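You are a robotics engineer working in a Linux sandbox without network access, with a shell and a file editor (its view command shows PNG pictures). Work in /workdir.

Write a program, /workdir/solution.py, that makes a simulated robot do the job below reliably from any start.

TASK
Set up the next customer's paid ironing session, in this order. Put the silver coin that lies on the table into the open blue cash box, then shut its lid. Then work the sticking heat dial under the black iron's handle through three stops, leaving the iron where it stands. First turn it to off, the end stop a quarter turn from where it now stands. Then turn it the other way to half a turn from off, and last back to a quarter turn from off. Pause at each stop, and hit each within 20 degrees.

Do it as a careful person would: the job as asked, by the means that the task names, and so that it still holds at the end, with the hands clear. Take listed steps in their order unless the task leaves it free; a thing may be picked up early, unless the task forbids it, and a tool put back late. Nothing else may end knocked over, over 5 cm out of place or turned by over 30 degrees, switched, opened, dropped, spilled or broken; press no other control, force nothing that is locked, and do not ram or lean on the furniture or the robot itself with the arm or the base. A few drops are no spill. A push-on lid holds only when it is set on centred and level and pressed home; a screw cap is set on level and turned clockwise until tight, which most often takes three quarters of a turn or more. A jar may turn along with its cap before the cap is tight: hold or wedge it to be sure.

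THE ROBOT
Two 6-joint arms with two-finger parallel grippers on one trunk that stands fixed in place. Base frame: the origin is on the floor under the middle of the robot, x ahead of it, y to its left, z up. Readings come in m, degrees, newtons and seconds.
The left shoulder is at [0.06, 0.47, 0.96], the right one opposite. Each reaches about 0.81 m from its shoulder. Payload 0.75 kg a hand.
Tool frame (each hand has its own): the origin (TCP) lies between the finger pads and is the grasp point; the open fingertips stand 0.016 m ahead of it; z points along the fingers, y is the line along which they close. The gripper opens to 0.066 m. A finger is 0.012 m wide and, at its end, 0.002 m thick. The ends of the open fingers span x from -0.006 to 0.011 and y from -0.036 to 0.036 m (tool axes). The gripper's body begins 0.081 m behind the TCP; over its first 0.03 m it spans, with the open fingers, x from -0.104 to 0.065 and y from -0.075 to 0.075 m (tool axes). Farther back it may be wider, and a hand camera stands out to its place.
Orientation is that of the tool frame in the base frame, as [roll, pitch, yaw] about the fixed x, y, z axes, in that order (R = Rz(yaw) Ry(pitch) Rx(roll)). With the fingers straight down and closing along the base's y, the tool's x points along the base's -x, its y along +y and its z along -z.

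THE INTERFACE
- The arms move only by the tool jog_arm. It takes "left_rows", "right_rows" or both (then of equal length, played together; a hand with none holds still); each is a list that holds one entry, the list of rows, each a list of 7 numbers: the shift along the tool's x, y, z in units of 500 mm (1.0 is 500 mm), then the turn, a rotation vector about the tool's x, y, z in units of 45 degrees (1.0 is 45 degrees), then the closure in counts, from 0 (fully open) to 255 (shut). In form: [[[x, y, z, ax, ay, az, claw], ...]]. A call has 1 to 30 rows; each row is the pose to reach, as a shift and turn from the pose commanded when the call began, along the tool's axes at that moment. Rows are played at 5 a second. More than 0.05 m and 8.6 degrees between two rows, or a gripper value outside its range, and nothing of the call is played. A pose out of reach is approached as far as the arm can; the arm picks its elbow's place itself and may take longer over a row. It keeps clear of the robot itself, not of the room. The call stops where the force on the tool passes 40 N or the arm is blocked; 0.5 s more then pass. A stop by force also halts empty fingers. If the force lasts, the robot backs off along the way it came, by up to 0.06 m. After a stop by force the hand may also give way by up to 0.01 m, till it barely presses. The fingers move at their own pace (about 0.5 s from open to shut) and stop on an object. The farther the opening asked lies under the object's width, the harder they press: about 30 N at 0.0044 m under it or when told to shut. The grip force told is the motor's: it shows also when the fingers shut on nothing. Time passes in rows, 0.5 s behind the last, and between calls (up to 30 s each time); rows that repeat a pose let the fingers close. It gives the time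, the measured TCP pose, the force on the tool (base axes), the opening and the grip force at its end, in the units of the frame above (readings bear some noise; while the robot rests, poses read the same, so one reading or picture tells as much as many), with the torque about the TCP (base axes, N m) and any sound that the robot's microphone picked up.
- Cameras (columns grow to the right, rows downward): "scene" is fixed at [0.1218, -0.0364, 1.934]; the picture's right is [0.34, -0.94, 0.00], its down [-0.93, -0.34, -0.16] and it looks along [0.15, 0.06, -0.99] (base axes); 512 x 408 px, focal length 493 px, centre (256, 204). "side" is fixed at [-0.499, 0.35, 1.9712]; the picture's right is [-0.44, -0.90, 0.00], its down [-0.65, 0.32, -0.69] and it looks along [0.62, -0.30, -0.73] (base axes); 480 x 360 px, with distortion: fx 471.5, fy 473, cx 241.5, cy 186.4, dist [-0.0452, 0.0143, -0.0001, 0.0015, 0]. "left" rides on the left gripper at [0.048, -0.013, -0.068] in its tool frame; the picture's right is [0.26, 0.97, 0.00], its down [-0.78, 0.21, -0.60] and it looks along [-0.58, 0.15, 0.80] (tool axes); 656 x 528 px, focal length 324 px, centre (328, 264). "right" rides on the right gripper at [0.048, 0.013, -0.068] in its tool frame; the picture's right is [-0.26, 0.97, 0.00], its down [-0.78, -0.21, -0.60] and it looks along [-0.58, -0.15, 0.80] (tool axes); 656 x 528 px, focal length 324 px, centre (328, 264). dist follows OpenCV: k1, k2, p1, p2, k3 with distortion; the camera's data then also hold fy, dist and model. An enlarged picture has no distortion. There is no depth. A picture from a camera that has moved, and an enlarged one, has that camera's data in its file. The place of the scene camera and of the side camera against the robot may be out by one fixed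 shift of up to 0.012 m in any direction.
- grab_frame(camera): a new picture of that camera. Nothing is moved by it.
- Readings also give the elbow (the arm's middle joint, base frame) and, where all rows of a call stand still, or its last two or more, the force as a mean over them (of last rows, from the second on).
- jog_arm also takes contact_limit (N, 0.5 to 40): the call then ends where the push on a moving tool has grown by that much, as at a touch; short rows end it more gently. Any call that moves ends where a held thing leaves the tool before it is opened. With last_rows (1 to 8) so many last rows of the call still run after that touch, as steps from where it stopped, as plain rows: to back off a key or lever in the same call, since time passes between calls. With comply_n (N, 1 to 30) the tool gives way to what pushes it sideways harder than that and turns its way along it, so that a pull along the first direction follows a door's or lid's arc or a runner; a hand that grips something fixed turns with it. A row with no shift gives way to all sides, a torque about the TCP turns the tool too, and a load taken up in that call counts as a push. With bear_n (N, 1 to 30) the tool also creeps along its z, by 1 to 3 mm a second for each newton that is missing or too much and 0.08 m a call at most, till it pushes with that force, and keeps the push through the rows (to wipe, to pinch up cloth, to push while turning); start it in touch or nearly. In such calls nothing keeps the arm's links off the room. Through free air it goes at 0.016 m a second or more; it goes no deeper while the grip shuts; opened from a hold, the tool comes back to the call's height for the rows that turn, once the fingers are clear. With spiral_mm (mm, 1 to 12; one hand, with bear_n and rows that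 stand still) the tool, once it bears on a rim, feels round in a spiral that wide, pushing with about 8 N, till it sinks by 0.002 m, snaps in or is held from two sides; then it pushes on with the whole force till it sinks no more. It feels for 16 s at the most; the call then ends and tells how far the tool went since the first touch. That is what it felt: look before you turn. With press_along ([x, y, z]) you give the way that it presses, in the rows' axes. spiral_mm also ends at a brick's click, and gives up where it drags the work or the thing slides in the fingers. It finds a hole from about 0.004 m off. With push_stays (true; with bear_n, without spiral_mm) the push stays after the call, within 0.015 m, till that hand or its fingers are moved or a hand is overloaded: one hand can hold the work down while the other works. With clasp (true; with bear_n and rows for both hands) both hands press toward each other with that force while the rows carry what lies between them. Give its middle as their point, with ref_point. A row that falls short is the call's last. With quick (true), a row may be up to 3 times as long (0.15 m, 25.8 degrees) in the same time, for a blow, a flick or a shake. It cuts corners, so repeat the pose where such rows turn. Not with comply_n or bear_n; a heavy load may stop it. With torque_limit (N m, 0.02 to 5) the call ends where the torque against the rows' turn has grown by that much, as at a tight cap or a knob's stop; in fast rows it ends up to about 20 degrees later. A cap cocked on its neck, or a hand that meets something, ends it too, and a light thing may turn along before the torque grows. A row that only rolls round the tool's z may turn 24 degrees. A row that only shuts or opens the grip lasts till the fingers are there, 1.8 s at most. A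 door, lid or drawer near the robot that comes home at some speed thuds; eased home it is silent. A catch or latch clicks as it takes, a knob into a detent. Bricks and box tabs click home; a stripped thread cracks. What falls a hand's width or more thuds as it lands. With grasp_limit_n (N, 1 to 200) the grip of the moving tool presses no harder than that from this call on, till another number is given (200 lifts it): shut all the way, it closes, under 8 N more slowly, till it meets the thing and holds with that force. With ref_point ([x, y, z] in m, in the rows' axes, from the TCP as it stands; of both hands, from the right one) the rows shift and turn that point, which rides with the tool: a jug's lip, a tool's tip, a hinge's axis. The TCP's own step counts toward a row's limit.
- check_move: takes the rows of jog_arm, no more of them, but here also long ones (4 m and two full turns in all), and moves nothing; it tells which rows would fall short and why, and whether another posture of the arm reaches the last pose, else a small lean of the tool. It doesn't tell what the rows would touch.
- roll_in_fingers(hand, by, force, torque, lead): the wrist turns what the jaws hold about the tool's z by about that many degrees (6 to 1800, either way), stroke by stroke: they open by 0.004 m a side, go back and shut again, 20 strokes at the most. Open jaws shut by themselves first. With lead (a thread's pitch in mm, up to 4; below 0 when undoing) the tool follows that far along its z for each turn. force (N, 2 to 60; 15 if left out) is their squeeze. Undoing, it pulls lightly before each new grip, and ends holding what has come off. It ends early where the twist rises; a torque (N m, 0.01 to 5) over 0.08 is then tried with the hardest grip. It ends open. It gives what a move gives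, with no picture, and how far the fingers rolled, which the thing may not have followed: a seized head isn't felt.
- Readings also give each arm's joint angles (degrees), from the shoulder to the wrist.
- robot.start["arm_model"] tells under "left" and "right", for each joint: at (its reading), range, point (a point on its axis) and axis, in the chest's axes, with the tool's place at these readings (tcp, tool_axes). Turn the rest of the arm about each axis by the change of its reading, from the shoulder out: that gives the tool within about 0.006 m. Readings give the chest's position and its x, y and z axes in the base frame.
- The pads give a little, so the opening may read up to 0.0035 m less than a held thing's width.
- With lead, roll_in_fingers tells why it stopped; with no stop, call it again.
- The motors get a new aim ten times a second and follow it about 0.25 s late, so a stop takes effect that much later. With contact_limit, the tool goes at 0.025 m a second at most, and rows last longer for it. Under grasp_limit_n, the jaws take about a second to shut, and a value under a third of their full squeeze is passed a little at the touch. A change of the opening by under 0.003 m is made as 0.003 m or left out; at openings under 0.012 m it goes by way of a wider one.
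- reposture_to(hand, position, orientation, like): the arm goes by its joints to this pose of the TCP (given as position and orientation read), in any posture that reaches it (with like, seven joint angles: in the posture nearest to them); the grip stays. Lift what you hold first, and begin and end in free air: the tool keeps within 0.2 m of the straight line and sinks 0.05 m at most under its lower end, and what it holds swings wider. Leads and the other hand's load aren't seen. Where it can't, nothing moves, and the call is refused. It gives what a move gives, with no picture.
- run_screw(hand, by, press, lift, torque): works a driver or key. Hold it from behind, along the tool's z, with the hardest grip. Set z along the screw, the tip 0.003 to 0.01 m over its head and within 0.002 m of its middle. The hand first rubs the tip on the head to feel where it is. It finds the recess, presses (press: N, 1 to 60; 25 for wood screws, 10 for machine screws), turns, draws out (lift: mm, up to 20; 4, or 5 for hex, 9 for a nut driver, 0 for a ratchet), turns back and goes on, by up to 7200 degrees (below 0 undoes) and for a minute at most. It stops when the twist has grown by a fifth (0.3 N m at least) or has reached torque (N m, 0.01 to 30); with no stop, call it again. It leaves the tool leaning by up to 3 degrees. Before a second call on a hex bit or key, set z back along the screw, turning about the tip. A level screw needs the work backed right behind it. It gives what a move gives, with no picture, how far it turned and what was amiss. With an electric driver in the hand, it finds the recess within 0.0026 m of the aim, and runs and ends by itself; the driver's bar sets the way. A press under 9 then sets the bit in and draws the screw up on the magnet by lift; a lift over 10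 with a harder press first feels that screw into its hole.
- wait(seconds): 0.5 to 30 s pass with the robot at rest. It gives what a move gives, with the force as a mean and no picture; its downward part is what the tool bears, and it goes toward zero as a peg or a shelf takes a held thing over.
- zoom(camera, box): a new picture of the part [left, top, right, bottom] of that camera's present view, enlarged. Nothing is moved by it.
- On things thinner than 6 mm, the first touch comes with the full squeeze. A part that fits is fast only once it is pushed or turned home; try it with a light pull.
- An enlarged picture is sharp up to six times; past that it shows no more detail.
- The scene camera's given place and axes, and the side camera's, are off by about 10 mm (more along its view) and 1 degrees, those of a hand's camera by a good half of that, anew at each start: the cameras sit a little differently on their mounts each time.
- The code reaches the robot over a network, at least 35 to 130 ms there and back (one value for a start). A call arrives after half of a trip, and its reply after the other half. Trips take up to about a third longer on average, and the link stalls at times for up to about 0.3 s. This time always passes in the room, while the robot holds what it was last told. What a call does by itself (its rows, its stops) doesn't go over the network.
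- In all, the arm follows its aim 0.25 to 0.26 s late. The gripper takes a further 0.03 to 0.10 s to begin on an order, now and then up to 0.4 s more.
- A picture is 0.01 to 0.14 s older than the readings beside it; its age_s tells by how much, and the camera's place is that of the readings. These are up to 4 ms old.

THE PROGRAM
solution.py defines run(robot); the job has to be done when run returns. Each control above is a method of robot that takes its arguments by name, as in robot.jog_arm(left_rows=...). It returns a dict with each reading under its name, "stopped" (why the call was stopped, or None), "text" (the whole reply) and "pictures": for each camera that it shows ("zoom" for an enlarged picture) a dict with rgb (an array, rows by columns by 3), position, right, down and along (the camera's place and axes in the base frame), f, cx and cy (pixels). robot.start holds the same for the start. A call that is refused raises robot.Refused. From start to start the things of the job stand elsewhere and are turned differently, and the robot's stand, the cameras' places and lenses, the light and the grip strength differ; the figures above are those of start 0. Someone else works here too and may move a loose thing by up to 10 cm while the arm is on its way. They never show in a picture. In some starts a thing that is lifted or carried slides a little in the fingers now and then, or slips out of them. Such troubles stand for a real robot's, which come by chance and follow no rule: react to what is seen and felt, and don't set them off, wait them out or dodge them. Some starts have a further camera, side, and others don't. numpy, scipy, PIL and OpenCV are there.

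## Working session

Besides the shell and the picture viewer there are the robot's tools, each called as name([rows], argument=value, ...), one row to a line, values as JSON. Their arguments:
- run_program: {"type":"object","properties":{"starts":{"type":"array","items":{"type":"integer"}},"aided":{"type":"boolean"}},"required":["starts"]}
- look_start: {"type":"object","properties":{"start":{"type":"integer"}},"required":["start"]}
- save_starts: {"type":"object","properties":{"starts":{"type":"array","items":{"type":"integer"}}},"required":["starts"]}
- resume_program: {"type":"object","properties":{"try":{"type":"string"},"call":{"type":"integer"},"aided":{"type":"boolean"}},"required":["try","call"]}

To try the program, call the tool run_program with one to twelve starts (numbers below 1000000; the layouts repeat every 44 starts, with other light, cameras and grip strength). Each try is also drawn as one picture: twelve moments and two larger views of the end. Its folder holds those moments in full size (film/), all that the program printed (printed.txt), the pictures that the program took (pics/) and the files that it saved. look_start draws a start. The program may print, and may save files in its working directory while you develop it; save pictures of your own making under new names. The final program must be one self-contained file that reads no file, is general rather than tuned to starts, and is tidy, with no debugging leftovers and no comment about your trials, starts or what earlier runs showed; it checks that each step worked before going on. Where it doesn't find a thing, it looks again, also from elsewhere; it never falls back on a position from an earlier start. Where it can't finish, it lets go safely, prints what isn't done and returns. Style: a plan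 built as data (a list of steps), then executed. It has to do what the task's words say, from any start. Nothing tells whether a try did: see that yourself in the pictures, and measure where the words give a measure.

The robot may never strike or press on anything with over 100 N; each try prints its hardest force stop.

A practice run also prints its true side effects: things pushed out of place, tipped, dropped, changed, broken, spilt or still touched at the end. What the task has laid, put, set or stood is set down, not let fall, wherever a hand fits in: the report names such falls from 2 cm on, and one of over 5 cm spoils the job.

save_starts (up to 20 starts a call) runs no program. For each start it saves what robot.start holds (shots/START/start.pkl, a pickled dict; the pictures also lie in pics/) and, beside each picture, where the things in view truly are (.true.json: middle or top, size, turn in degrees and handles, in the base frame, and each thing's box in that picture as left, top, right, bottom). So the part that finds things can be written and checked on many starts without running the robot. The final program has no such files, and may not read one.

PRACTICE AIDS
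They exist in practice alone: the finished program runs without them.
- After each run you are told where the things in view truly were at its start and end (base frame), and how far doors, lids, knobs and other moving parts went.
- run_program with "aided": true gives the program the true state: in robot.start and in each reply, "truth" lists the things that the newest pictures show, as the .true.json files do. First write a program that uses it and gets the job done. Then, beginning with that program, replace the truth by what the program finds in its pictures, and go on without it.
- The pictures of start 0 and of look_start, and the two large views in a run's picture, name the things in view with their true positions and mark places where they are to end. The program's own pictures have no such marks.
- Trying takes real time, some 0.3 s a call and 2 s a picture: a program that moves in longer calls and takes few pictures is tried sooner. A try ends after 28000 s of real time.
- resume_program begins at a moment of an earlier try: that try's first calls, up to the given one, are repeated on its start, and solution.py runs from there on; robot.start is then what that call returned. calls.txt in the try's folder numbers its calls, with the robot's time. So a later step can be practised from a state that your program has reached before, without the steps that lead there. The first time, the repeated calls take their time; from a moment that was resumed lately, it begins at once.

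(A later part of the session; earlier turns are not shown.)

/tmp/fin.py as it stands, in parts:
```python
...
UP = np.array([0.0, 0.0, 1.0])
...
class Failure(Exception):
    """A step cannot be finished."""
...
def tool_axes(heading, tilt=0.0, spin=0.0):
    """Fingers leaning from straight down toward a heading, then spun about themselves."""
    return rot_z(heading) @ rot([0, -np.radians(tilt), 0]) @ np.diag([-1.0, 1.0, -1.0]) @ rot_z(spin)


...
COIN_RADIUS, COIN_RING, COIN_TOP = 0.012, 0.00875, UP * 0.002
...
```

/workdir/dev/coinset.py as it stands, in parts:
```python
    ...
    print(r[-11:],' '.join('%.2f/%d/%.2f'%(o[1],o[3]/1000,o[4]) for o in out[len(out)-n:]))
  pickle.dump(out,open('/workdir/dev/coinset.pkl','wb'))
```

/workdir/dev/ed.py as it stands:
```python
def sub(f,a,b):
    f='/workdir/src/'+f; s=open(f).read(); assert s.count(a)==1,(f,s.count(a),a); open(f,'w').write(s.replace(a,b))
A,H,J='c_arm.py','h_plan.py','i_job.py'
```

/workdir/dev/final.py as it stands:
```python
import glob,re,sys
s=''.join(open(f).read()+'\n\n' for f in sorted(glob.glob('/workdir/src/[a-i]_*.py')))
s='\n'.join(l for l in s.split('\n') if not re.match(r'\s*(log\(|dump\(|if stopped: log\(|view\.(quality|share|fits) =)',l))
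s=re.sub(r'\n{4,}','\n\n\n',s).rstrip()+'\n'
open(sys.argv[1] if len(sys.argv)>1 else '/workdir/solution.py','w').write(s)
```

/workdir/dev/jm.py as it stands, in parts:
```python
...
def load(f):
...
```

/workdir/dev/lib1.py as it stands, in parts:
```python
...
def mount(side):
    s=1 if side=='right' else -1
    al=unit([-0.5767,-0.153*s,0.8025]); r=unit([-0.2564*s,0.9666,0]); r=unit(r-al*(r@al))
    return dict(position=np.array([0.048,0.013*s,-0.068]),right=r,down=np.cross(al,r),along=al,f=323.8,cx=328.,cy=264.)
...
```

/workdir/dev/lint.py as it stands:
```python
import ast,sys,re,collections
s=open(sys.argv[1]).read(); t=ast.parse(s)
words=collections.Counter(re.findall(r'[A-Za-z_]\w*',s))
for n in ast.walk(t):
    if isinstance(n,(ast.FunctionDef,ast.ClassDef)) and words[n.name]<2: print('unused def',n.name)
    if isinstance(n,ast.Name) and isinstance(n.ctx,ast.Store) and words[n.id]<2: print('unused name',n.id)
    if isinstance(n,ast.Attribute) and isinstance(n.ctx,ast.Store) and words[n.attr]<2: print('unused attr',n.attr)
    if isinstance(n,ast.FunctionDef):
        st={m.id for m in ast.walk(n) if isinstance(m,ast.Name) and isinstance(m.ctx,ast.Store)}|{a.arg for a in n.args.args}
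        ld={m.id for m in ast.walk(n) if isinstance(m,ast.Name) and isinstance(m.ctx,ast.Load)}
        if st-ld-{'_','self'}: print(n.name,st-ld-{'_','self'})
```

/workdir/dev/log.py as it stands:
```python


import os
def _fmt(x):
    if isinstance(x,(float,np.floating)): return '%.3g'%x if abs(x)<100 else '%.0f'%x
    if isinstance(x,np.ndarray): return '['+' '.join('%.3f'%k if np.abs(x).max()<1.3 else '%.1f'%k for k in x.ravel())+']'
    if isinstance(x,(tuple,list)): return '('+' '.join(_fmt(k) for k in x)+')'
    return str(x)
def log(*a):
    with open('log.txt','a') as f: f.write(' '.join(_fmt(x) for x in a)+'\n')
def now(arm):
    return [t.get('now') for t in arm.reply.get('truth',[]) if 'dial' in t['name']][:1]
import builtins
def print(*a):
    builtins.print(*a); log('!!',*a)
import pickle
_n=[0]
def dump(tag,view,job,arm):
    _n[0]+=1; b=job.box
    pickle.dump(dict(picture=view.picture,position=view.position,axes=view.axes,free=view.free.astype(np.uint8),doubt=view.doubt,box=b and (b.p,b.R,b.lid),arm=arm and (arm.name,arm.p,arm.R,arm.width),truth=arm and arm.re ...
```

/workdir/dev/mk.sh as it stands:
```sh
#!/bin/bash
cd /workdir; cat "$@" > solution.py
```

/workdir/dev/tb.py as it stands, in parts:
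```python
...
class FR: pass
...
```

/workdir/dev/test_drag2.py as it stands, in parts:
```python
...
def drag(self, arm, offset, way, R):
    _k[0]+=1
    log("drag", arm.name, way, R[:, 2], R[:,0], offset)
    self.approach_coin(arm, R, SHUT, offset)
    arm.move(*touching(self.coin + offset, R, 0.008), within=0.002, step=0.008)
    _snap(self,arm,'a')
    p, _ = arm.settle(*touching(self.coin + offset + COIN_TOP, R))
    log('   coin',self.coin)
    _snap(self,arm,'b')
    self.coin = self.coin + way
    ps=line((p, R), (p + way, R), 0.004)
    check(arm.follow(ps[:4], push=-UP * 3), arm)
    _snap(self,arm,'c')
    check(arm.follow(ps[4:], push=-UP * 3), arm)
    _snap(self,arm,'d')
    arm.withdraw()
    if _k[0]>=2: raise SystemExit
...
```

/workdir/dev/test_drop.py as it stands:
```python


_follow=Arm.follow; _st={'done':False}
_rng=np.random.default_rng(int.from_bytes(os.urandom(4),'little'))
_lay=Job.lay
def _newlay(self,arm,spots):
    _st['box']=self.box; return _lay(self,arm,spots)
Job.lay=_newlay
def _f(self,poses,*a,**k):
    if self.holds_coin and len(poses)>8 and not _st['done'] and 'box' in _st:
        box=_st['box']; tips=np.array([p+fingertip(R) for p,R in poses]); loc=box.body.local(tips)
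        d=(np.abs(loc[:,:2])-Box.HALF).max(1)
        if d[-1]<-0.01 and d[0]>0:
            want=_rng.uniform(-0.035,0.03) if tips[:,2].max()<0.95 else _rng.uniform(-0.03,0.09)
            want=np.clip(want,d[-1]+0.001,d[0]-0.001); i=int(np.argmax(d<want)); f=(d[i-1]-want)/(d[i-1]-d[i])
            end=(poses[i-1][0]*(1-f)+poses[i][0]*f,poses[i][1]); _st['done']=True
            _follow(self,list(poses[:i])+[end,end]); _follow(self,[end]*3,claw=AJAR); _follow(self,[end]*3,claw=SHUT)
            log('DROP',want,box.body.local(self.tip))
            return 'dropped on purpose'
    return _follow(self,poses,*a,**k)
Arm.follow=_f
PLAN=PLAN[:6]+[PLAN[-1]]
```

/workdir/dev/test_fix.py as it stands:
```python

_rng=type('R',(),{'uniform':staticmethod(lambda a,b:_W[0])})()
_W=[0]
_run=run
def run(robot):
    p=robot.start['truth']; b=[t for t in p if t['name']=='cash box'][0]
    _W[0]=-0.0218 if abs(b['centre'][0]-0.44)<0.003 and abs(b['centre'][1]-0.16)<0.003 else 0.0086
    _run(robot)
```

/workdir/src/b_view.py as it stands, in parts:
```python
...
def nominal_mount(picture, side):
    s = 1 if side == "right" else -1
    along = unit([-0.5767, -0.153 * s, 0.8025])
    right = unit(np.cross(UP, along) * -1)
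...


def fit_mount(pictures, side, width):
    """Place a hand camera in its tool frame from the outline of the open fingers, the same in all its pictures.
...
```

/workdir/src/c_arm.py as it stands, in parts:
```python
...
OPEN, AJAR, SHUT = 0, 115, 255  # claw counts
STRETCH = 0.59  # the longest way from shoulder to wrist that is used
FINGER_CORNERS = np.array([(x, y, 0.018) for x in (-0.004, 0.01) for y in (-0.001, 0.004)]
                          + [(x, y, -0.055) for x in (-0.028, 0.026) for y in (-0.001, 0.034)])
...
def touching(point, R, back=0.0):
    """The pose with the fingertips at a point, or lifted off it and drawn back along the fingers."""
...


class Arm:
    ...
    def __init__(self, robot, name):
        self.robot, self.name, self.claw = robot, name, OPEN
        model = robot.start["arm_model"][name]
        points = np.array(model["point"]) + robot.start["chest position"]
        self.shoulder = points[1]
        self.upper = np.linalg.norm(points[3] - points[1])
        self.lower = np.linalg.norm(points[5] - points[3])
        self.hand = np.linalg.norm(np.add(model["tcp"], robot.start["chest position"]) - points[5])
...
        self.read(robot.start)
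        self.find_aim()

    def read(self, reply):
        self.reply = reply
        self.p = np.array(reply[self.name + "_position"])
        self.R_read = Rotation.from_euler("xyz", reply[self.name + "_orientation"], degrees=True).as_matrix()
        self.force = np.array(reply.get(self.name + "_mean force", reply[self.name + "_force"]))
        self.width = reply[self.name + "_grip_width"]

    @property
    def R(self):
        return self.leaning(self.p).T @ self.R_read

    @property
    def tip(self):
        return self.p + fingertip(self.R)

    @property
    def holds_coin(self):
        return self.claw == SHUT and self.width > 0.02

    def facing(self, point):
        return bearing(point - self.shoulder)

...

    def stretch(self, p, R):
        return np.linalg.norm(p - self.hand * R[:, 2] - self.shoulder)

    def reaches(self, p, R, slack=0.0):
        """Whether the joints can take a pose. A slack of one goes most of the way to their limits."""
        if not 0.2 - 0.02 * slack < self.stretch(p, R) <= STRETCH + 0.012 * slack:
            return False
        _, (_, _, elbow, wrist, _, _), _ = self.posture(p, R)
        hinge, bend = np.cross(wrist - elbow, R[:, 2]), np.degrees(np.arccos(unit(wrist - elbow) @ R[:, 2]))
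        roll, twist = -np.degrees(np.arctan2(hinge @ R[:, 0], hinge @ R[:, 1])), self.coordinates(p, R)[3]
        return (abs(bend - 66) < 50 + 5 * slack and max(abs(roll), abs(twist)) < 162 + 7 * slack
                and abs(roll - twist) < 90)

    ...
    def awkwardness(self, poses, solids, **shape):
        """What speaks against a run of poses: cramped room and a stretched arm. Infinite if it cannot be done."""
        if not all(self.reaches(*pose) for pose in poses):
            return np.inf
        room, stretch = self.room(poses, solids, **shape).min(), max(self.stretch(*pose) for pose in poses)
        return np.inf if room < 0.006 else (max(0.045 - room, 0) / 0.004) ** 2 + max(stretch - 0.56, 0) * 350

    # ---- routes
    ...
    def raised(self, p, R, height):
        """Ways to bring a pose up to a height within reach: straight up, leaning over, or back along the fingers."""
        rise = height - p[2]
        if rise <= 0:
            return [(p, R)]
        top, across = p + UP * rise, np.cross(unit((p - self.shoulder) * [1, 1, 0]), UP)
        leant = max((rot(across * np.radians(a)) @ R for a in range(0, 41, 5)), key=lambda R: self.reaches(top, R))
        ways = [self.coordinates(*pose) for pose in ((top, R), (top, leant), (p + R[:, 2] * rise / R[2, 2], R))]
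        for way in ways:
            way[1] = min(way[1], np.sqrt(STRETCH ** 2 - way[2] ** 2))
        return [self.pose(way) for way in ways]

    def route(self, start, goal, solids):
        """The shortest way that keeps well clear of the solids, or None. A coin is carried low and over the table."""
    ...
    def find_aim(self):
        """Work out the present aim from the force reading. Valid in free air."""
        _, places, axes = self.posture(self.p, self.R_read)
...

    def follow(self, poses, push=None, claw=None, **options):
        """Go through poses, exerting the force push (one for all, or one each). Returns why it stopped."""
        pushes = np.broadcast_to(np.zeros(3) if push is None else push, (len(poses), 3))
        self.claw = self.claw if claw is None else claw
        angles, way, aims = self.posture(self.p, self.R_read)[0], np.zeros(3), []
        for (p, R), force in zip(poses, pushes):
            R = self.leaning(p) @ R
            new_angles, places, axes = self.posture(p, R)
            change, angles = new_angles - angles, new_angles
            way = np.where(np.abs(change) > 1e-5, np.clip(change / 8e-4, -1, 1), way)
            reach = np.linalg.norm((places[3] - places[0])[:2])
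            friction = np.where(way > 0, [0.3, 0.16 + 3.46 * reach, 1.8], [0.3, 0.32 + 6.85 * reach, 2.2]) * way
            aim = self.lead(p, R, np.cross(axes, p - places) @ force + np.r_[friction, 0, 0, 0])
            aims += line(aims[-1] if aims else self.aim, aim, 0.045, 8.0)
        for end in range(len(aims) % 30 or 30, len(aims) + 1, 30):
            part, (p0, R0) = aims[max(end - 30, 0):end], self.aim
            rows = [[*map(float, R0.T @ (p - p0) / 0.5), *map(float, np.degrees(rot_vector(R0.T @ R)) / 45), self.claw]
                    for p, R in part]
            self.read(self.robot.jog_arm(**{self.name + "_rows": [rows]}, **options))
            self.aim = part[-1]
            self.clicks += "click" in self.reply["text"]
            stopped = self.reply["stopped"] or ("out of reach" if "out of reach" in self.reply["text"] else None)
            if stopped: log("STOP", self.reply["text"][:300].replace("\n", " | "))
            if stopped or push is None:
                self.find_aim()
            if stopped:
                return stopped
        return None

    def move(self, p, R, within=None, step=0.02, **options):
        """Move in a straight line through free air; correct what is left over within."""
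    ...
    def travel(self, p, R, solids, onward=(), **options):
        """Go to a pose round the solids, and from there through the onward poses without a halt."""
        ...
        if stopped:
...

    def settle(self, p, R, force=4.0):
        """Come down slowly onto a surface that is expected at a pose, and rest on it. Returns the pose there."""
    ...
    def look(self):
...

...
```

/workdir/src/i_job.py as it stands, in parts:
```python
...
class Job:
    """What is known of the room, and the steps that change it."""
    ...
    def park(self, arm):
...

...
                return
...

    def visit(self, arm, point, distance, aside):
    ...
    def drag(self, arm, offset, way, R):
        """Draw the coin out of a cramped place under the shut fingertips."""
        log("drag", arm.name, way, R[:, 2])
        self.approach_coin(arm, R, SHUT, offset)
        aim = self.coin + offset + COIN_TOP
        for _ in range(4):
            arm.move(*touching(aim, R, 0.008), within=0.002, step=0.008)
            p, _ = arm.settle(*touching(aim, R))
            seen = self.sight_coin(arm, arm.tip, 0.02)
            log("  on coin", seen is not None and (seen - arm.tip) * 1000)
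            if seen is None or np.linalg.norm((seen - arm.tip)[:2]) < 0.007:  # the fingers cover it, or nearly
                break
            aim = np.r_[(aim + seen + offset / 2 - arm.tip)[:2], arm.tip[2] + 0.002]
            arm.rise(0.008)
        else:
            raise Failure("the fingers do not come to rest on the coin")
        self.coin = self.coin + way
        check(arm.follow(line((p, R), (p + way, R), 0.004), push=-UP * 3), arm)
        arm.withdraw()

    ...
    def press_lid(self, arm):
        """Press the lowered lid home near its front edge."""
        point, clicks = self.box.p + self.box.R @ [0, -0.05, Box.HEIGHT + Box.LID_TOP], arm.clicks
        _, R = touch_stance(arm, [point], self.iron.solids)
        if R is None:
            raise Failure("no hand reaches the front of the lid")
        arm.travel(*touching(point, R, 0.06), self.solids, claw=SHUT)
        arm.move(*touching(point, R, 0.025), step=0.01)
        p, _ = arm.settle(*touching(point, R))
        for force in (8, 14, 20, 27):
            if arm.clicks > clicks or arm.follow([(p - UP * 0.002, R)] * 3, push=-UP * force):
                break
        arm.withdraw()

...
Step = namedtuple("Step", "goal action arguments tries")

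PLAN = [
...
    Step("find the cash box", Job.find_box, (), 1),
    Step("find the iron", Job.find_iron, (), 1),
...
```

```bash
cd /workdir/dev && cat > /tmp/e.py <<'EOF'
import sys; sys.path.insert(0,'/workdir/dev')
from ed import *
sub(A,'''        self.lean, self.clicks = np.zeros(3), 0
        self.read(robot.start)
        self.find_aim()
        self.mount = fit_mount(robot.start["pictures"][name], name, self.width)
''','''        self.lean, self.clicks, self.mount = np.zeros(3), 0, nominal_mount(robot.start["pictures"][name], name)
        self.rest = self.shoulder * [0, 1.2, 0] + [0.25, 0, 1.17]
        self.read(robot.start)
        self.find_aim()
''')
sub(J,'''        p = arm.shoulder * [0, 1.2, 0] + [0.25, 0, 1.17]
        if np.linalg.norm(arm.p - p) > 0.03:
            arm.travel(p, tool_axes(arm.facing(p)), self.solids)
''','''        if np.linalg.norm(arm.p - arm.rest) > 0.03:
            arm.travel(arm.rest, tool_axes(arm.facing(arm.rest)), self.solids)

    def calibrate(self, side):
        """Place a hand's camera from pictures of its open fingers against several backgrounds."""
        arm = self.arms[side]
        pictures = [self.robot.start["pictures"][arm.name]]
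        for inward, tilt in ((60, 25), (0, 0), (30, 15), (90, 10), (-30, 10)):
            heading = arm.facing(arm.rest) - np.sign(arm.rest[1]) * inward
            arm.travel(arm.rest, tool_axes(heading, tilt), self.solids, claw=OPEN)
            pictures.append(arm.look().picture)
            arm.mount, share = fit_mount(pictures, arm.name, arm.width)
            log("mount", arm.name, arm.mount.position * 1000, share)
            if len(pictures) > 2 and share > 0.85:
                return
        raise Failure("it does not make out its fingers")
''')
sub(J,'''PLAN = [
''','''PLAN = [
    Step("calibrate the left hand's camera", Job.calibrate, (0,), 2),
    Step("calibrate the right hand's camera", Job.calibrate, (1,), 2),
''')
EOF
python3 /tmp/e.py; cd ..; sed -i 's/PLAN\[:4\]/PLAN[:6]/' dev/test_drop.py; grep -n "mount" src/*.py | grep -v "^src/b_"; cd dev; cat > e23.py <<'EOF'
from tp import *
for s in (0,1,6,17):
    r=FR(); r.start=pickle.load(open('/workdir/shots/%d/start.pkl'%s,'rb')); job=Job(r)
    for a in job.arms:
        cur=(a.p,a.R); o=[]
        for inward,tilt in ((60,25),(0,0),(30,15),(90,10),(-30,10)):
            g=(a.rest,tool_axes(a.facing(a.rest)-np.sign(a.rest[1])*inward,tilt)); P=a.route(cur,g,job.solids); o.append((P and len(P),bool(a.reaches(*g)))); cur=g
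        print(s,a.name,a.p.round(2),o)
EOF
python3 e23.py; cd ..; dev/mk.sh src/[a-i]_*.py dev/log.py dev/test_drop.py dev/test_fix.py
```

```text
src/c_arm.py:42:        self.lean, self.clicks, self.mount = np.zeros(3), 0, nominal_mount(robot.start["pictures"][name], name)
src/c_arm.py:273:        view = View(picture, self.p + self.R @ self.mount.position, self.R @ self.mount.axes)
src/c_arm.py:284:        return self.view(enlarge(self.robot, self.name, self.view(self.mount.picture), point, radius))
src/c_arm.py:289:        return point - R @ (self.mount.position + distance * unit([-aside, 0, 1])), R
src/h_plan.py:130:            hidden = np.any([solid.hides(around, p + R @ arm.mount.position) for solid in solids], axis=0)
src/i_job.py:56:            arm.mount, share = fit_mount(pictures, arm.name, arm.width)
src/i_job.py:57:            log("mount", arm.name, arm.mount.position * 1000, share)
0 left [0.29 0.3  1.15] [(23, True), (16, True), (7, True), (13, True), (26, True)]
0 right [ 0.3  -0.47  1.16] [(16, True), (16, True), (7, True), (13, True), (26, True)]
1 left [0.3  0.29 1.16] [(23, True), (16, True), (7, True), (13, True), (26, True)]
1 right [ 0.3  -0.47  1.16] [(16, True), (16, True), (7, True), (13, True), (26, True)]
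6 left [0.29 0.2  1.11] [(26, True), (16, True), (7, True), (13, True), (26, True)]
6 right [ 0.28 -0.06  1.11] [(28, True), (16, True), (7, True), (13, True), (26, True)]
17 left [0.34 0.32 1.11] [(22, True), (16, True), (7, True), (13, True), (26, True)]
17 right [ 0.3  -0.47  1.16] [(16, True), (16, True), (7, True), (13, True), (26, True)]
```

run_program(starts=[50], aided=true)

```text
start 50: the program ran to its end; ended at 207 s after 110 calls; force stops 0; side effects: none; picture: runs/052_start50/film.png
truly, at the start (base frame, m): coin middle [0.455, -0.124, 0.781], turned -100.0 degrees; cash box middle [0.44, 0.16, 0.806], turned 29.0 degrees; cash box lid middle [0.377, 0.273, 0.914], turned to 105.0 degrees (shut 0.0, open 105.0); iron's heat dial middle [0.644, -0.172, 0.832], turned to 90.0 degrees (shut 0.0, open 270.0); coin middle [0.387, 0.136, 0.785], turned 38.0 degrees
truly, at the end (base frame, m): coin middle [0.441, 0.161, 0.785], turned -14.0 degrees; cash box middle [0.44, 0.16, 0.806], turned 29.0 degrees; cash box lid middle [0.377, 0.273, 0.914], turned to 105.0 degrees (shut 0.0, open 105.0); iron's heat dial middle [0.644, -0.172, 0.832], turned to 90.0 degrees (shut 0.0, open 270.0)
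truly, parts that move: cash box lid turns from 0 (shut) to 105 (open) degrees: 105 at the start, 105 to 105 on the way, 105 at the end; iron's heat dial turns from 0 (shut) to 270 (open) degrees: 90 at the start, 90 to 90 on the way, 90 at the end
Trying to put the coin into the cash box: the left arm was stopped: dropped on purpose.
Done.
```

```bash
cd /workdir && grep "mount\|on coin\|drag" runs/052_start50/log.txt; cat > /tmp/e.py <<'EOF'
import sys; sys.path.insert(0,'/workdir/dev')
from ed import *
s=open('/workdir/src/'+J).read()
i=s.index('        aim = self.coin + offset + COIN_TOP'); j=s.index('        self.coin = self.coin + way')
s=s[:i]+'''        arm.move(*touching(self.coin + offset, R, 0.008), within=0.002, step=0.008)
        p, _ = arm.settle(*touching(self.coin + offset + COIN_TOP, R))
'''+s[j:]
open('/workdir/src/'+J,'w').write(s)
EOF
python3 /tmp/e.py; cat > dev/test_press.py <<'EOF'

_tip=Job.tip_lid
def _t(self,arm):
    _tip(self,arm); log('latched',self.latched); self.latched=False
Job.tip_lid=_t
EOF
dev/mk.sh src/[a-i]_*.py dev/log.py dev/test_press.py; sed -n 1,40p dev/summ.py
```

```text
mount left [50.4 -12.2 -68.1] 1
mount left [50.5 -12.3 -68.1] 1
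mount right [45.4 21.1 -65.4] 1
mount right [45.5 20.8 -65.4] 1
drag left [0.013 0.027 0.000] [-0.199 -0.491 -0.848]
  on coin [-6.2 -2.7 -3.1]
import json,pickle,glob,numpy as np
for s in range(44):
    d=pickle.load(open(f'shots/{s}/start.pkl','rb'))
    T={}
    for f in glob.glob(f'shots/{s}/pics/*.true.json'):
        for t in json.load(open(f))['things']: T[t['name']]=t
    c=T.get('coin');b=T.get('cash box');l=T.get('cash box lid');di=T.get("iron's heat dial")
    print(s,list(d['pictures'].keys())[3:], 'coin',c and (c['centre'],c['size']),'box',b and (b['centre'],b['size'],b['yaw']),'lid',l and (l['centre'],l['now'],l['shut_open']),'dial',di and (di['centre'],di['now'],di['shut_open']), [k for k in T if k not in('coin','cash box','cash box lid',"iron's heat dial")])
```

run_program(starts=[227,232,240,258,230,223], aided=true)

```text
start 227: the program ran to its end; ended at 250 s after 107 calls; force stops 0; side effects: none; picture: runs/053_start227/film.png
truly, at the start (base frame, m): coin middle [0.342, -0.102, 0.781], turned -6.0 degrees; cash box middle [0.421, 0.273, 0.806], turned 107.0 degrees; cash box lid middle [0.296, 0.236, 0.914], turned to 105.0 degrees (shut 0.0, open 105.0); iron's heat dial middle [0.625, -0.262, 0.832], turned to 90.0 degrees (shut 0.0, open 270.0); coin middle [0.432, 0.217, 0.785], turned 116.0 degrees
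truly, at the end (base frame, m): coin middle [0.276, -0.048, 0.781], turned 43.0 degrees; cash box middle [0.421, 0.273, 0.806], turned 107.0 degrees; cash box lid middle [0.296, 0.236, 0.914], turned to 105.0 degrees (shut 0.0, open 105.0); iron's heat dial middle [0.625, -0.262, 0.832], turned to 90.0 degrees (shut 0.0, open 270.0)
truly, parts that move: cash box lid turns from 0 (shut) to 105 (open) degrees: 105 at the start, 105 to 105 on the way, 105 at the end; iron's heat dial turns from 0 (shut) to 270 (open) degrees: 90 at the start, 90 to 90 on the way, 90 at the end
Trying to put the coin into the cash box: the left arm was stopped: out of reach.
Trying to put the coin into the cash box: the left arm was stopped: out of reach.
Trying to put the coin into the cash box: the left arm was stopped: out of reach.
Trying to put the coin into the cash box: the left arm was stopped: out of reach.
Trying to put the coin into the cash box: the coin is not where it was.
Trying to put the coin into the cash box: the left arm was stopped: out of reach.
Trying to put the coin into the cash box: the left arm was stopped: stopped in row 16 (left hand): the held thing left the tool; the commanded pose is now the measured one.
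Trying to put the coin into the cash box: the left arm was stopped: out of reach.
Trying to put the coin into the cash box: the left arm was stopped: out of reach.
Trying to put the coin into the cash box: the left arm was stopped: out of reach.
Not done: put the coin into the cash box; shut the lid; turn the dial to off; turn the dial to half a turn from off; turn the dial back to a quarter turn from off; take the hands clear.

start 232: the program ran to its end; ended at 306 s after 181 calls; force stops 1, the hardest at 42 N; side effects: none; picture: runs/053_start232/film.png
truly, at the start (base frame, m): coin middle [0.306, 0.104, 0.781], turned -13.0 degrees; cash box middle [0.366, 0.312, 0.806], turned -128.0 degrees; cash box lid middle [0.468, 0.232, 0.914], turned to 105.0 degrees (shut 0.0, open 105.0); iron's heat dial middle [0.583, -0.176, 0.832], turned to 90.0 degrees (shut 0.0, open 270.0); coin middle [0.406, 0.354, 0.785], turned -119.0 degrees
truly, at the end (base frame, m): coin middle [0.351, 0.296, 0.785], turned -110.0 degrees; cash box middle [0.366, 0.312, 0.806], turned -128.0 degrees; cash box lid middle [0.364, 0.313, 0.856], turned to -0.0 degrees (shut 0.0, open 105.0); iron's heat dial middle [0.583, -0.176, 0.832], turned to 86.4 degrees (shut 0.0, open 270.0)
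truly, parts that move: cash box lid turns from 0 (shut) to 105 (open) degrees: 105 at the start, -0 to 105 on the way, -0 at the end; iron's heat dial turns from 0 (shut) to 270 (open) degrees: 90 at the start, -0 to 175.1 on the way, 86.4 at the end
Done.

start 240: the program ran to its end; ended at 304 s after 181 calls; force stops 1, the hardest at 40 N; side effects: none; picture: runs/053_start240/film.png
truly, at the start (base frame, m): coin middle [0.339, 0.023, 0.781], turned 87.0 degrees; cash box middle [0.373, 0.28, 0.806], turned 121.0 degrees; cash box lid middle [0.261, 0.214, 0.914], turned to 105.0 degrees (shut 0.0, open 105.0); iron's heat dial middle [0.633, -0.291, 0.832], turned to 90.0 degrees (shut 0.0, open 270.0); coin middle [0.398, 0.228, 0.785], turned 130.0 degrees
truly, at the end (base frame, m): coin middle [0.378, 0.275, 0.785], turned 122.0 degrees; cash box middle [0.373, 0.28, 0.806], turned 121.0 degrees; cash box lid middle [0.375, 0.281, 0.856], turned to -0.0 degrees (shut 0.0, open 105.0); iron's heat dial middle [0.635, -0.289, 0.832], turned to 92.9 degrees (shut 0.0, open 270.0)
truly, parts that move: cash box lid turns from 0 (shut) to 105 (open) degrees: 105 at the start, -0 to 105 on the way, -0 at the end; iron's heat dial turns from 0 (shut) to 270 (open) degrees: 90 at the start, 1.8 to 180.7 on the way, 92.9 at the end
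Done.

start 258: the program ran to its end; ended at 325 s after 190 calls; force stops 1, the hardest at 45 N; side effects: none; picture: runs/053_start258/film.png
truly, at the start (base frame, m): coin middle [0.317, 0.016, 0.781], turned 174.0 degrees; cash box middle [0.345, 0.314, 0.806], turned -112.0 degrees; cash box lid middle [0.465, 0.264, 0.914], turned to 105.0 degrees (shut 0.0, open 105.0); iron's heat dial middle [0.616, -0.236, 0.832], turned to 90.0 degrees (shut 0.0, open 270.0); coin middle [0.372, 0.365, 0.785], turned -103.0 degrees
truly, at the end (base frame, m): coin middle [0.337, 0.287, 0.785], turned 170.0 degrees; cash box middle [0.345, 0.314, 0.806], turned -112.0 degrees; cash box lid middle [0.343, 0.315, 0.856], turned to -0.0 degrees (shut 0.0, open 105.0); iron's heat dial middle [0.619, -0.236, 0.832], turned to 86.3 degrees (shut 0.0, open 270.0)
truly, parts that move: cash box lid turns from 0 (shut) to 105 (open) degrees: 105 at the start, -0 to 105 on the way, -0 at the end; iron's heat dial turns from 0 (shut) to 270 (open) degrees: 90 at the start, -0 to 180.8 on the way, 86.3 at the end
Trying to put the coin into the cash box: the coin is not where it was.
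Done.

start 230: the program ran to its end; ended at 457 s after 241 calls; force stops 1, the hardest at 43 N; side effects: none; picture: runs/053_start230/film.png
truly, at the start (base frame, m): coin middle [0.447, -0.04, 0.781], turned 39.0 degrees; cash box middle [0.333, 0.156, 0.806], turned -56.0 degrees; cash box lid middle [0.441, 0.228, 0.914], turned to 105.0 degrees (shut 0.0, open 105.0); iron's heat dial middle [0.589, -0.285, 0.832], turned to 90.0 degrees (shut 0.0, open 270.0); coin middle [0.305, 0.207, 0.785], turned -47.0 degrees
truly, at the end (base frame, m): coin middle [0.348, 0.138, 0.785], turned -38.0 degrees; cash box middle [0.333, 0.156, 0.806], turned -56.0 degrees; cash box lid middle [0.331, 0.155, 0.856], turned to -0.0 degrees (shut 0.0, open 105.0); iron's heat dial middle [0.595, -0.282, 0.832], turned to 88.5 degrees (shut 0.0, open 270.0)
truly, parts that move: cash box lid turns from 0 (shut) to 105 (open) degrees: 105 at the start, -0 to 105 on the way, -0 at the end; iron's heat dial turns from 0 (shut) to 270 (open) degrees: 90 at the start, -0 to 185.6 on the way, 88.5 at the end
Trying to put the coin into the cash box: the left arm was stopped: stopped in row 6 (left hand): the held thing left the tool; the commanded pose is now the measured one.
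Done.

start 223: the program ran to its end; ended at 445 s after 233 calls; force stops 1, the hardest at 58 N; side effects: none; picture: runs/053_start223/film.png
truly, at the start (base frame, m): coin middle [0.477, 0.046, 0.781], turned 158.0 degrees; cash box middle [0.343, 0.347, 0.806], turned -105.0 degrees; cash box lid middle [0.469, 0.314, 0.914], turned to 105.0 degrees (shut 0.0, open 105.0); iron's heat dial middle [0.564, -0.297, 0.832], turned to 90.0 degrees (shut 0.0, open 270.0); coin middle [0.363, 0.401, 0.785], turned -96.0 degrees
truly, at the end (base frame, m): coin middle [0.34, 0.346, 0.785], turned 54.0 degrees; cash box middle [0.343, 0.347, 0.806], turned -105.0 degrees; cash box lid middle [0.341, 0.348, 0.856], turned to -0.0 degrees (shut 0.0, open 105.0); iron's heat dial middle [0.565, -0.297, 0.832], turned to 92.5 degrees (shut 0.0, open 270.0); coin middle [0.363, 0.401, 0.785], turned -96.0 degrees
truly, parts that move: cash box lid turns from 0 (shut) to 105 (open) degrees: 105 at the start, -0 to 105 on the way, -0 at the end; iron's heat dial turns from 0 (shut) to 270 (open) degrees: 90 at the start, 2.2 to 177 on the way, 92.5 at the end
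Trying to put the coin into the cash box: the coin is not where it was.
Trying to put the coin into the cash box: the left arm was stopped: stopped in row 14 (left hand): the held thing left the tool; the commanded pose is now the measured one.
Done.
```

```bash
cd /workdir && grep -v "ring\|cost\|box \[" runs/053_start227/log.txt | cut -c1-420 | head -30; grep -h "STOP\|latched" runs/053_start2{32,40,58,30,23}/log.txt | cut -c1-330
```

```text
mount left [51.5 -15.1 -76.7] 0.974
mount left [51.5 -15.1 -76.8] 0.987
mount right [49.9 10.1 -73.7] 0.987
mount right [49.9 10.1 -73.7] 1
iron [0.605 -0.257 0.836] 96 0.981
candidate 0.479 [0.319 -0.097 0.782]
inspect left (109 105) (51 50 33)
STOP t: 36.4 | left_position: [0.3121, -0.0261, 1.0363] | left_orientation: [-179.8, 4.9, 115.1] | left_force: [-3.5, 7.8, -0.5] | left_wrist_torque: [-0.31, -0.25, -0.01] | left_grip_width: 0.066 | left_gripper_force: 0.1 | left_joint angles: [62.9, 50.4, 0.0, 13.9, 0.4, 110.9, -1.8] | left_elbow: [0.1829, 0.2299, 1.10
!! Trying to put the coin into the cash box: the left arm was stopped: out of reach.
candidate 0.481 [0.319 -0.097 0.782]
inspect left (109 105) (52 52 51)
STOP t: 52.5 | left_position: [0.3088, -0.028, 1.0333] | left_orientation: [-179.4, 4.6, 115.0] | left_force: [-4.6, 11.1, -2.7] | left_wrist_torque: [-0.29, -0.06, -0.08] | left_grip_width: 0.066 | left_gripper_force: 0.0 | left_joint angles: [63.2, 50.2, 0.0, 14.9, 0.8, 110.4, -1.6] | left_elbow: [0.1809, 0.23, 1.1061
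!! Trying to put the coin into the cash box: the left arm was stopped: out of reach.
candidate 0.481 [0.319 -0.097 0.782]
inspect left (109 105) (52 52 52)
STOP t: 69.0 | left_position: [0.3088, -0.0261, 1.0376] | left_orientation: [-179.3, 4.8, 115.2] | left_force: [-3.5, 7.5, -0.1] | left_wrist_torque: [-0.07, -0.06, 0.05] | left_grip_width: 0.066 | left_gripper_force: 0.1 | left_joint angles: [63.1, 49.7, 0.0, 15.1, 0.9, 110.6, -1.4] | left_elbow: [0.181, 0.232, 1.1091]
!! Trying to put the coin into the cash box: the left arm was stopped: out of reach.
candidate 0.481 [0.319 -0.097 0.782]
inspect left (109 105) (52 52 51)
STOP t: 85.0 | left_position: [0.3071, -0.0268, 1.0355] | left_orientation: [-179.2, 4.4, 114.8] | left_force: [-4.1, 8.2, -1.2] | left_wrist_torque: [-0.3, -0.16, -0.02] | left_grip_width: 0.066 | left_gripper_force: 0.0 | left_joint angles: [63.2, 50.5, 0.0, 13.8, 1.1, 111.4, -1.6] | left_elbow: [0.181, 0.2299, 1.105]
!! Trying to put the coin into the cash box: the left arm was stopped: out of reach.
candidate 0.48 [0.319 -0.097 0.782]
inspect left (109 105) (52 52 52)
pinch left 23.4 20 [-0.323 0.186 -0.026]
!! Trying to put the coin into the cash box: the coin is not where it was.
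STOP t: 115.6 | left_position: [0.3325, -0.0601, 1.0341] | left_orientation: [-179.3, 16.0, 138.0] | left_force: [-6.8, 12.4, -2.4] | left_wrist_torque: [-0.24, -0.25, 0.05] | left_grip_width: 0.066 | left_gripper_force: 0.1 | left_joint angles: [64.6, 50.4, 0.0, 15.8, -5.5, 98.6, 20.9] | left_elbow: [0.1751, 0.227, 1.1
!! Trying to put the coin into the cash box: the left arm was stopped: out of reach.
inspect left (109 105) (53 52 52)
pinch left 40 35 [-0.398 0.238 -0.034]
  miss -0.451 -0.525
latched True
STOP t: 133.4 | left_position: [0.3248, 0.3474, 0.8789] | left_orientation: [-178.7, 1.9, 155.5] | left_force: [4.0, -3.2, -3.0] | left_mean force: [1.52, 0.71, 38.74] | left_wrist_torque: [0.0, -0.16, 0.04] | left_grip_width: 0.0014 | left_gripper_force: 0.5 | left_joint angles: [23.9, -2.2, 0.0, 129.9, 1.7, 50.5, -1.7
latched True
STOP t: 127.4 | left_position: [0.4328, 0.3068, 0.878] | left_orientation: [-179.5, -3.4, 156.8] | left_force: [-4.8, 1.3, -0.4] | left_wrist_torque: [-0.2, -0.27, 0.05] | left_grip_width: 0.0 | left_gripper_force: 0.0 | left_joint angles: [23.4, 19.5, 0.0, 99.4, 0.5, 64.5, -0.1] | left_elbow: [0.2039, 0.4079, 1.2231] | r
latched True
STOP t: 147.7 | left_position: [0.2989, 0.3232, 0.8789] | left_orientation: [176.8, -0.1, 148.0] | left_force: [1.7, -0.2, 1.8] | left_mean force: [-7.78, 5.29, 36.96] | left_wrist_torque: [0.22, 0.18, -0.03] | left_grip_width: 0.0 | left_gripper_force: 0.0 | left_joint angles: [33.9, -2.9, 0.0, 130.8, -4.0, 52.5, 4.3] | 
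STOP t: 78.0 | left_position: [0.3919, 0.0284, 0.8727] | left_orientation: [167.1, 27.2, 157.3] | left_force: [-2.0, 5.0, -0.3] | left_wrist_torque: [-0.28, 0.06, -0.16] | left_grip_width: 0.0 | left_gripper_force: 16.1 | left_joint angles: [62.6, 37.2, 0.0, 75.7, -32.3, 58.7, 58.1] | left_elbow: [0.165, 0.2671, 1.1631]
latched True
STOP t: 272.9 | left_position: [0.2897, 0.1267, 0.8786] | left_orientation: [172.8, 1.4, 123.5] | left_force: [-0.1, 2.6, -0.2] | left_wrist_torque: [0.01, -0.07, -0.03] | left_grip_width: 0.0 | left_gripper_force: 0.1 | left_joint angles: [59.7, 18.0, 0.0, 102.1, -8.5, 59.3, 7.6] | left_elbow: [0.135, 0.3409, 1.2271] | r
STOP t: 112.7 | left_position: [0.3598, 0.1939, 0.9472] | left_orientation: [174.5, 10.9, 96.9] | left_force: [-0.7, 0.8, -0.2] | left_wrist_torque: [-0.05, 0.04, 0.03] | left_grip_width: 0.0 | left_gripper_force: 26.1 | left_joint angles: [41.1, 5.4, 0.0, 106.2, 3.7, 56.6, -43.2] | left_elbow: [0.1261, 0.412, 1.2528] | r
latched True
STOP t: 263.8 | left_position: [0.2974, 0.3448, 0.8791] | left_orientation: [179.1, -1.4, 151.5] | left_force: [-1.2, 1.4, 32.4] | left_mean force: [-3.64, 2.34, 40.51] | left_wrist_torque: [0.15, 0.4, -0.03] | left_grip_width: 0.0 | left_gripper_force: 0.1 | left_joint angles: [28.5, -4.3, 0.0, 132.3, -1.1, 53.4, 0.6] | 
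```

```bash
cd /workdir/dev && grep "box \[\|ring" ../runs/053_start227/log.txt | head -14; cat > e24.py <<'EOF'
from tp import *
a=arms[0]; print(a.upper,a.lower,a.hand,a.upper+a.lower, r.start['arm_model']['left']['range'])
for p,o in (([0.3121,-0.0261,1.0363],[-179.8,4.9,115.1]),([0.3325,-0.0601,1.0341],[-179.3,16.0,138.0])):
    R=Rotation.from_euler('xyz',o,degrees=True).as_matrix(); print(a.stretch(np.array(p),R))
import re
L=[]
for f in glob.glob('/workdir/runs/04[3-9]*/log.txt')+glob.glob('/workdir/runs/05*/log.txt'):
    y=[float(m.split()[1]) for m in re.findall(r'ring \[.*?\] \[(.*?)\]',open(f).read())]
    if y: L.append(np.median(y))
print(np.sort(L).round(1))
EOF
python3 e24.py; grep -l "out of reach" ../runs/*/log.txt
```

```text
box [0.399 0.277 0.780] 106 105 84.9
  box [0.422 0.288 0.780] [-1.2 5.0 0.0] 6
  box [0.423 0.286 0.780] [-1.3 5.1 0.0] 4
  box [0.423 0.287 0.780] [-1.4 5.1 0.0] 4
  box [0.423 0.286 0.780] [-1.4 5.2 0.0] 4
  box [0.422 0.286 0.780] [-1.2 5.1 0.0] 4
  no ring ((0.713 [0.351 -0.080 0.782]))
  ring [0.355 -0.080 0.775] [-1.9 5.0 0.0]
  no ring ()
  box [0.423 0.286 0.780] [-1.4 5.5 0.0] 4
  no ring ()
  ring [0.326 -0.168 0.772] [-2.9 6.0 0.0]
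  ring [0.341 -0.159 0.770] [-2.5 5.8 0.0]
  ring [0.340 -0.161 0.770] [-2.6 5.9 0.0]
0.305818508269202 0.30005836098999145 0.19980725712546077 0.6058768692591934 [[-175.0, 175.0], [-104.0, 70.0], [0.0, 0.0], [2.0, 178.0], [-175.0, 175.0], [-105.0, 126.0], [-175.0, 175.0]]
0.6056626603379622
0.6055797876393626
[-2.  -1.9 -1.9 -1.6 -1.4 -1.2 -1.  -0.9 -0.6 -0.5 -0.5 -0.4 -0.1  0.   0.2  0.2  0.2  0.3  0.3  0.3  0.5  0.6  0.6  0.6  0.8  0.8  0.8  1.   1.2  1.4  1.4  1.5  1.5
  2.2  2.6  5.5  5.8]
../runs/026_start8/log.txt
../runs/053_start227/log.txt
```

```bash
cd /workdir && cat > /tmp/e.py <<'EOF'
import sys; sys.path.insert(0,'/workdir/dev')
from ed import *
sub(A,'''STRETCH = 0.59  # the longest way from shoulder to wrist that is used
''','')
sub(A,'''    def stretch(self, p, R):
''','''    @property
    def span(self):
        """The longest way from shoulder to wrist that is used. A wrist that leans outward has less."""
        return min(0.59, 0.598 - self.hand * self.lean[1])

    def stretch(self, p, R):
''')
sub(A,'<= STRETCH + 0.012 * slack','<= self.span + 0.012 * slack')
sub(A,'''        return np.inf if room < 0.006 else (max(0.045 - room, 0) / 0.004) ** 2 + max(stretch - 0.56, 0) * 350
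''','''        cost = (max(0.045 - room, 0) / 0.004) ** 2 + max(stretch + 0.03 - self.span, 0) * 350
        return cost if room >= 0.006 else np.inf
''')
sub(A,'np.sqrt(STRETCH ** 2 - way[2] ** 2)','np.sqrt(self.span ** 2 - way[2] ** 2)')
sub(A,'''            stopped = self.reply["stopped"] or ("out of reach" if "out of reach" in self.reply["text"] else None)
''','''            stopped, short = self.reply["stopped"], "out of reach" in self.reply["text"]
            if short and np.linalg.norm(self.p - self.aim[0]) > 0.03:
                stopped = stopped or "out of reach"
''')
sub(A,'''            if stopped: log("STOP", self.reply["text"][:300].replace("\\n", " | "))
            if stopped or push is None:
''','''            log(*(["STOP", stopped, short, self.p, self.force] if stopped or short else []))
            if stopped or short or push is None:
''')
sub(J,'''        for force in (8, 14, 20, 27):
            if arm.clicks > clicks or arm.follow([(p - UP * 0.002, R)] * 3, push=-UP * force):
                break
''','''        for force in (8, 14, 20, 25, 29):
            if arm.clicks > clicks or arm.follow([(np.r_[p[:2], arm.p[2]], R)] * 3, push=-UP * force):
                break
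            log("  pressed", force, arm.p[2] - p[2], arm.force)
''')
EOF
python3 /tmp/e.py; sed -i "s/^def log(\*a):/def log(*a):\n    if not a: return/" dev/log.py; grep -n STRETCH src/*.py; dev/mk.sh src/[a-i]_*.py dev/log.py dev/test_press.py
```

```text
(no output)
```

run_program(starts=[227,272], aided=true)

```text
start 227: the program ran to its end; ended at 297 s after 185 calls; force stops 0; side effects: none; picture: runs/054_start227/film.png
truly, at the start (base frame, m): coin middle [0.342, -0.102, 0.781], turned -6.0 degrees; cash box middle [0.421, 0.273, 0.806], turned 107.0 degrees; cash box lid middle [0.296, 0.236, 0.914], turned to 105.0 degrees (shut 0.0, open 105.0); iron's heat dial middle [0.625, -0.262, 0.832], turned to 90.0 degrees (shut 0.0, open 270.0); coin middle [0.432, 0.217, 0.785], turned 116.0 degrees
truly, at the end (base frame, m): coin middle [0.418, 0.277, 0.785], turned 46.0 degrees; cash box middle [0.421, 0.273, 0.806], turned 107.0 degrees; cash box lid middle [0.423, 0.274, 0.856], turned to -0.0 degrees (shut 0.0, open 105.0); iron's heat dial middle [0.626, -0.262, 0.832], turned to 87.8 degrees (shut 0.0, open 270.0)
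truly, parts that move: cash box lid turns from 0 (shut) to 105 (open) degrees: 105 at the start, -0 to 105 on the way, -0 at the end; iron's heat dial turns from 0 (shut) to 270 (open) degrees: 90 at the start, -0 to 178.4 on the way, 87.8 at the end
Done.

start 272: the program ran to its end; ended at 307 s after 180 calls; force stops 1, the hardest at 40 N; side effects: none; picture: runs/054_start272/film.png
truly, at the start (base frame, m): coin middle [0.298, 0.07, 0.781], turned 21.0 degrees; cash box middle [0.369, 0.307, 0.806], turned 144.0 degrees; cash box lid middle [0.293, 0.201, 0.914], turned to 105.0 degrees (shut 0.0, open 105.0); iron's heat dial middle [0.6, -0.267, 0.832], turned to 90.0 degrees (shut 0.0, open 270.0); coin middle [0.413, 0.269, 0.785], turned 154.0 degrees
truly, at the end (base frame, m): coin middle [0.372, 0.309, 0.785], turned 127.0 degrees; cash box middle [0.369, 0.307, 0.806], turned 144.0 degrees; cash box lid middle [0.37, 0.309, 0.856], turned to -0.0 degrees (shut 0.0, open 105.0); iron's heat dial middle [0.601, -0.266, 0.832], turned to 86.7 degrees (shut 0.0, open 270.0)
truly, parts that move: cash box lid turns from 0 (shut) to 105 (open) degrees: 105 at the start, -0 to 105 on the way, -0 at the end; iron's heat dial turns from 0 (shut) to 270 (open) degrees: 90 at the start, 2.4 to 182.8 on the way, 86.7 at the end
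Done.
```

```bash
cd /workdir; grep -h "pressed\|STOP\|latched" runs/054_start*/log.txt; python3 dev/final.py /tmp/fin.py; python3 dev/lint.py /tmp/fin.py; awk 'length>120' /tmp/fin.py; wc -l /tmp/fin.py; grep -n "log(\|dump(\|truth\|pickle\|open(" /tmp/fin.py
```

```text
latched True
  pressed 8 -0.0002 [12.1 -5.8 10.0]
  pressed 14 0.0004 [-17.5 8.4 24.9]
  pressed 20 0.0003 [1.3 -0.8 27.7]
  pressed 25 0.0005 [4.4 -1.6 34.3]
  pressed 29 0.0008 [-5.2 2.0 37.0]
latched True
  pressed 8 -0.0001 [-11.9 3.3 8.0]
  pressed 14 -0.0002 [-8.4 2.0 17.2]
  pressed 20 -0.0003 [-7.2 1.4 23.7]
  pressed 25 -0.0004 [9.2 -4.2 32.1]
STOP stopped in row 3 (left hand): the force on the tool passed its limit at 40 N (the readings are from after the stop); the commanded pose is now the measured one False [0.397 0.346 0.879] [-3.0 -0.4 37.9]
1530 /tmp/fin.py
216:    lights = [np.log(picture["rgb"].max(2) + 10.0) for picture in pictures]
641:    light, tint = np.log(plan.min(2) + 1), np.log((plan.max(2) + 1) / (plan.min(2) + 1))
682:    grey = blur(np.log(view.rgb.mean(2) + 5.0), max(0.00007 / pixel, 0.6))
770:    slopes = gradient(np.log(rgb + 15.0), sigma)
786:    return np.clip(np.maximum((np.log(b * b / (r * g)) / 2 - 0.2) / 0.2, (b - 200) / 30 * (b >= r)), 0, 1)
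914:    white, tint = np.sqrt(smooth.min(2) / 275), np.log(smooth.max(2) / smooth.min(2))
1182:    def see_box_open(self):
```

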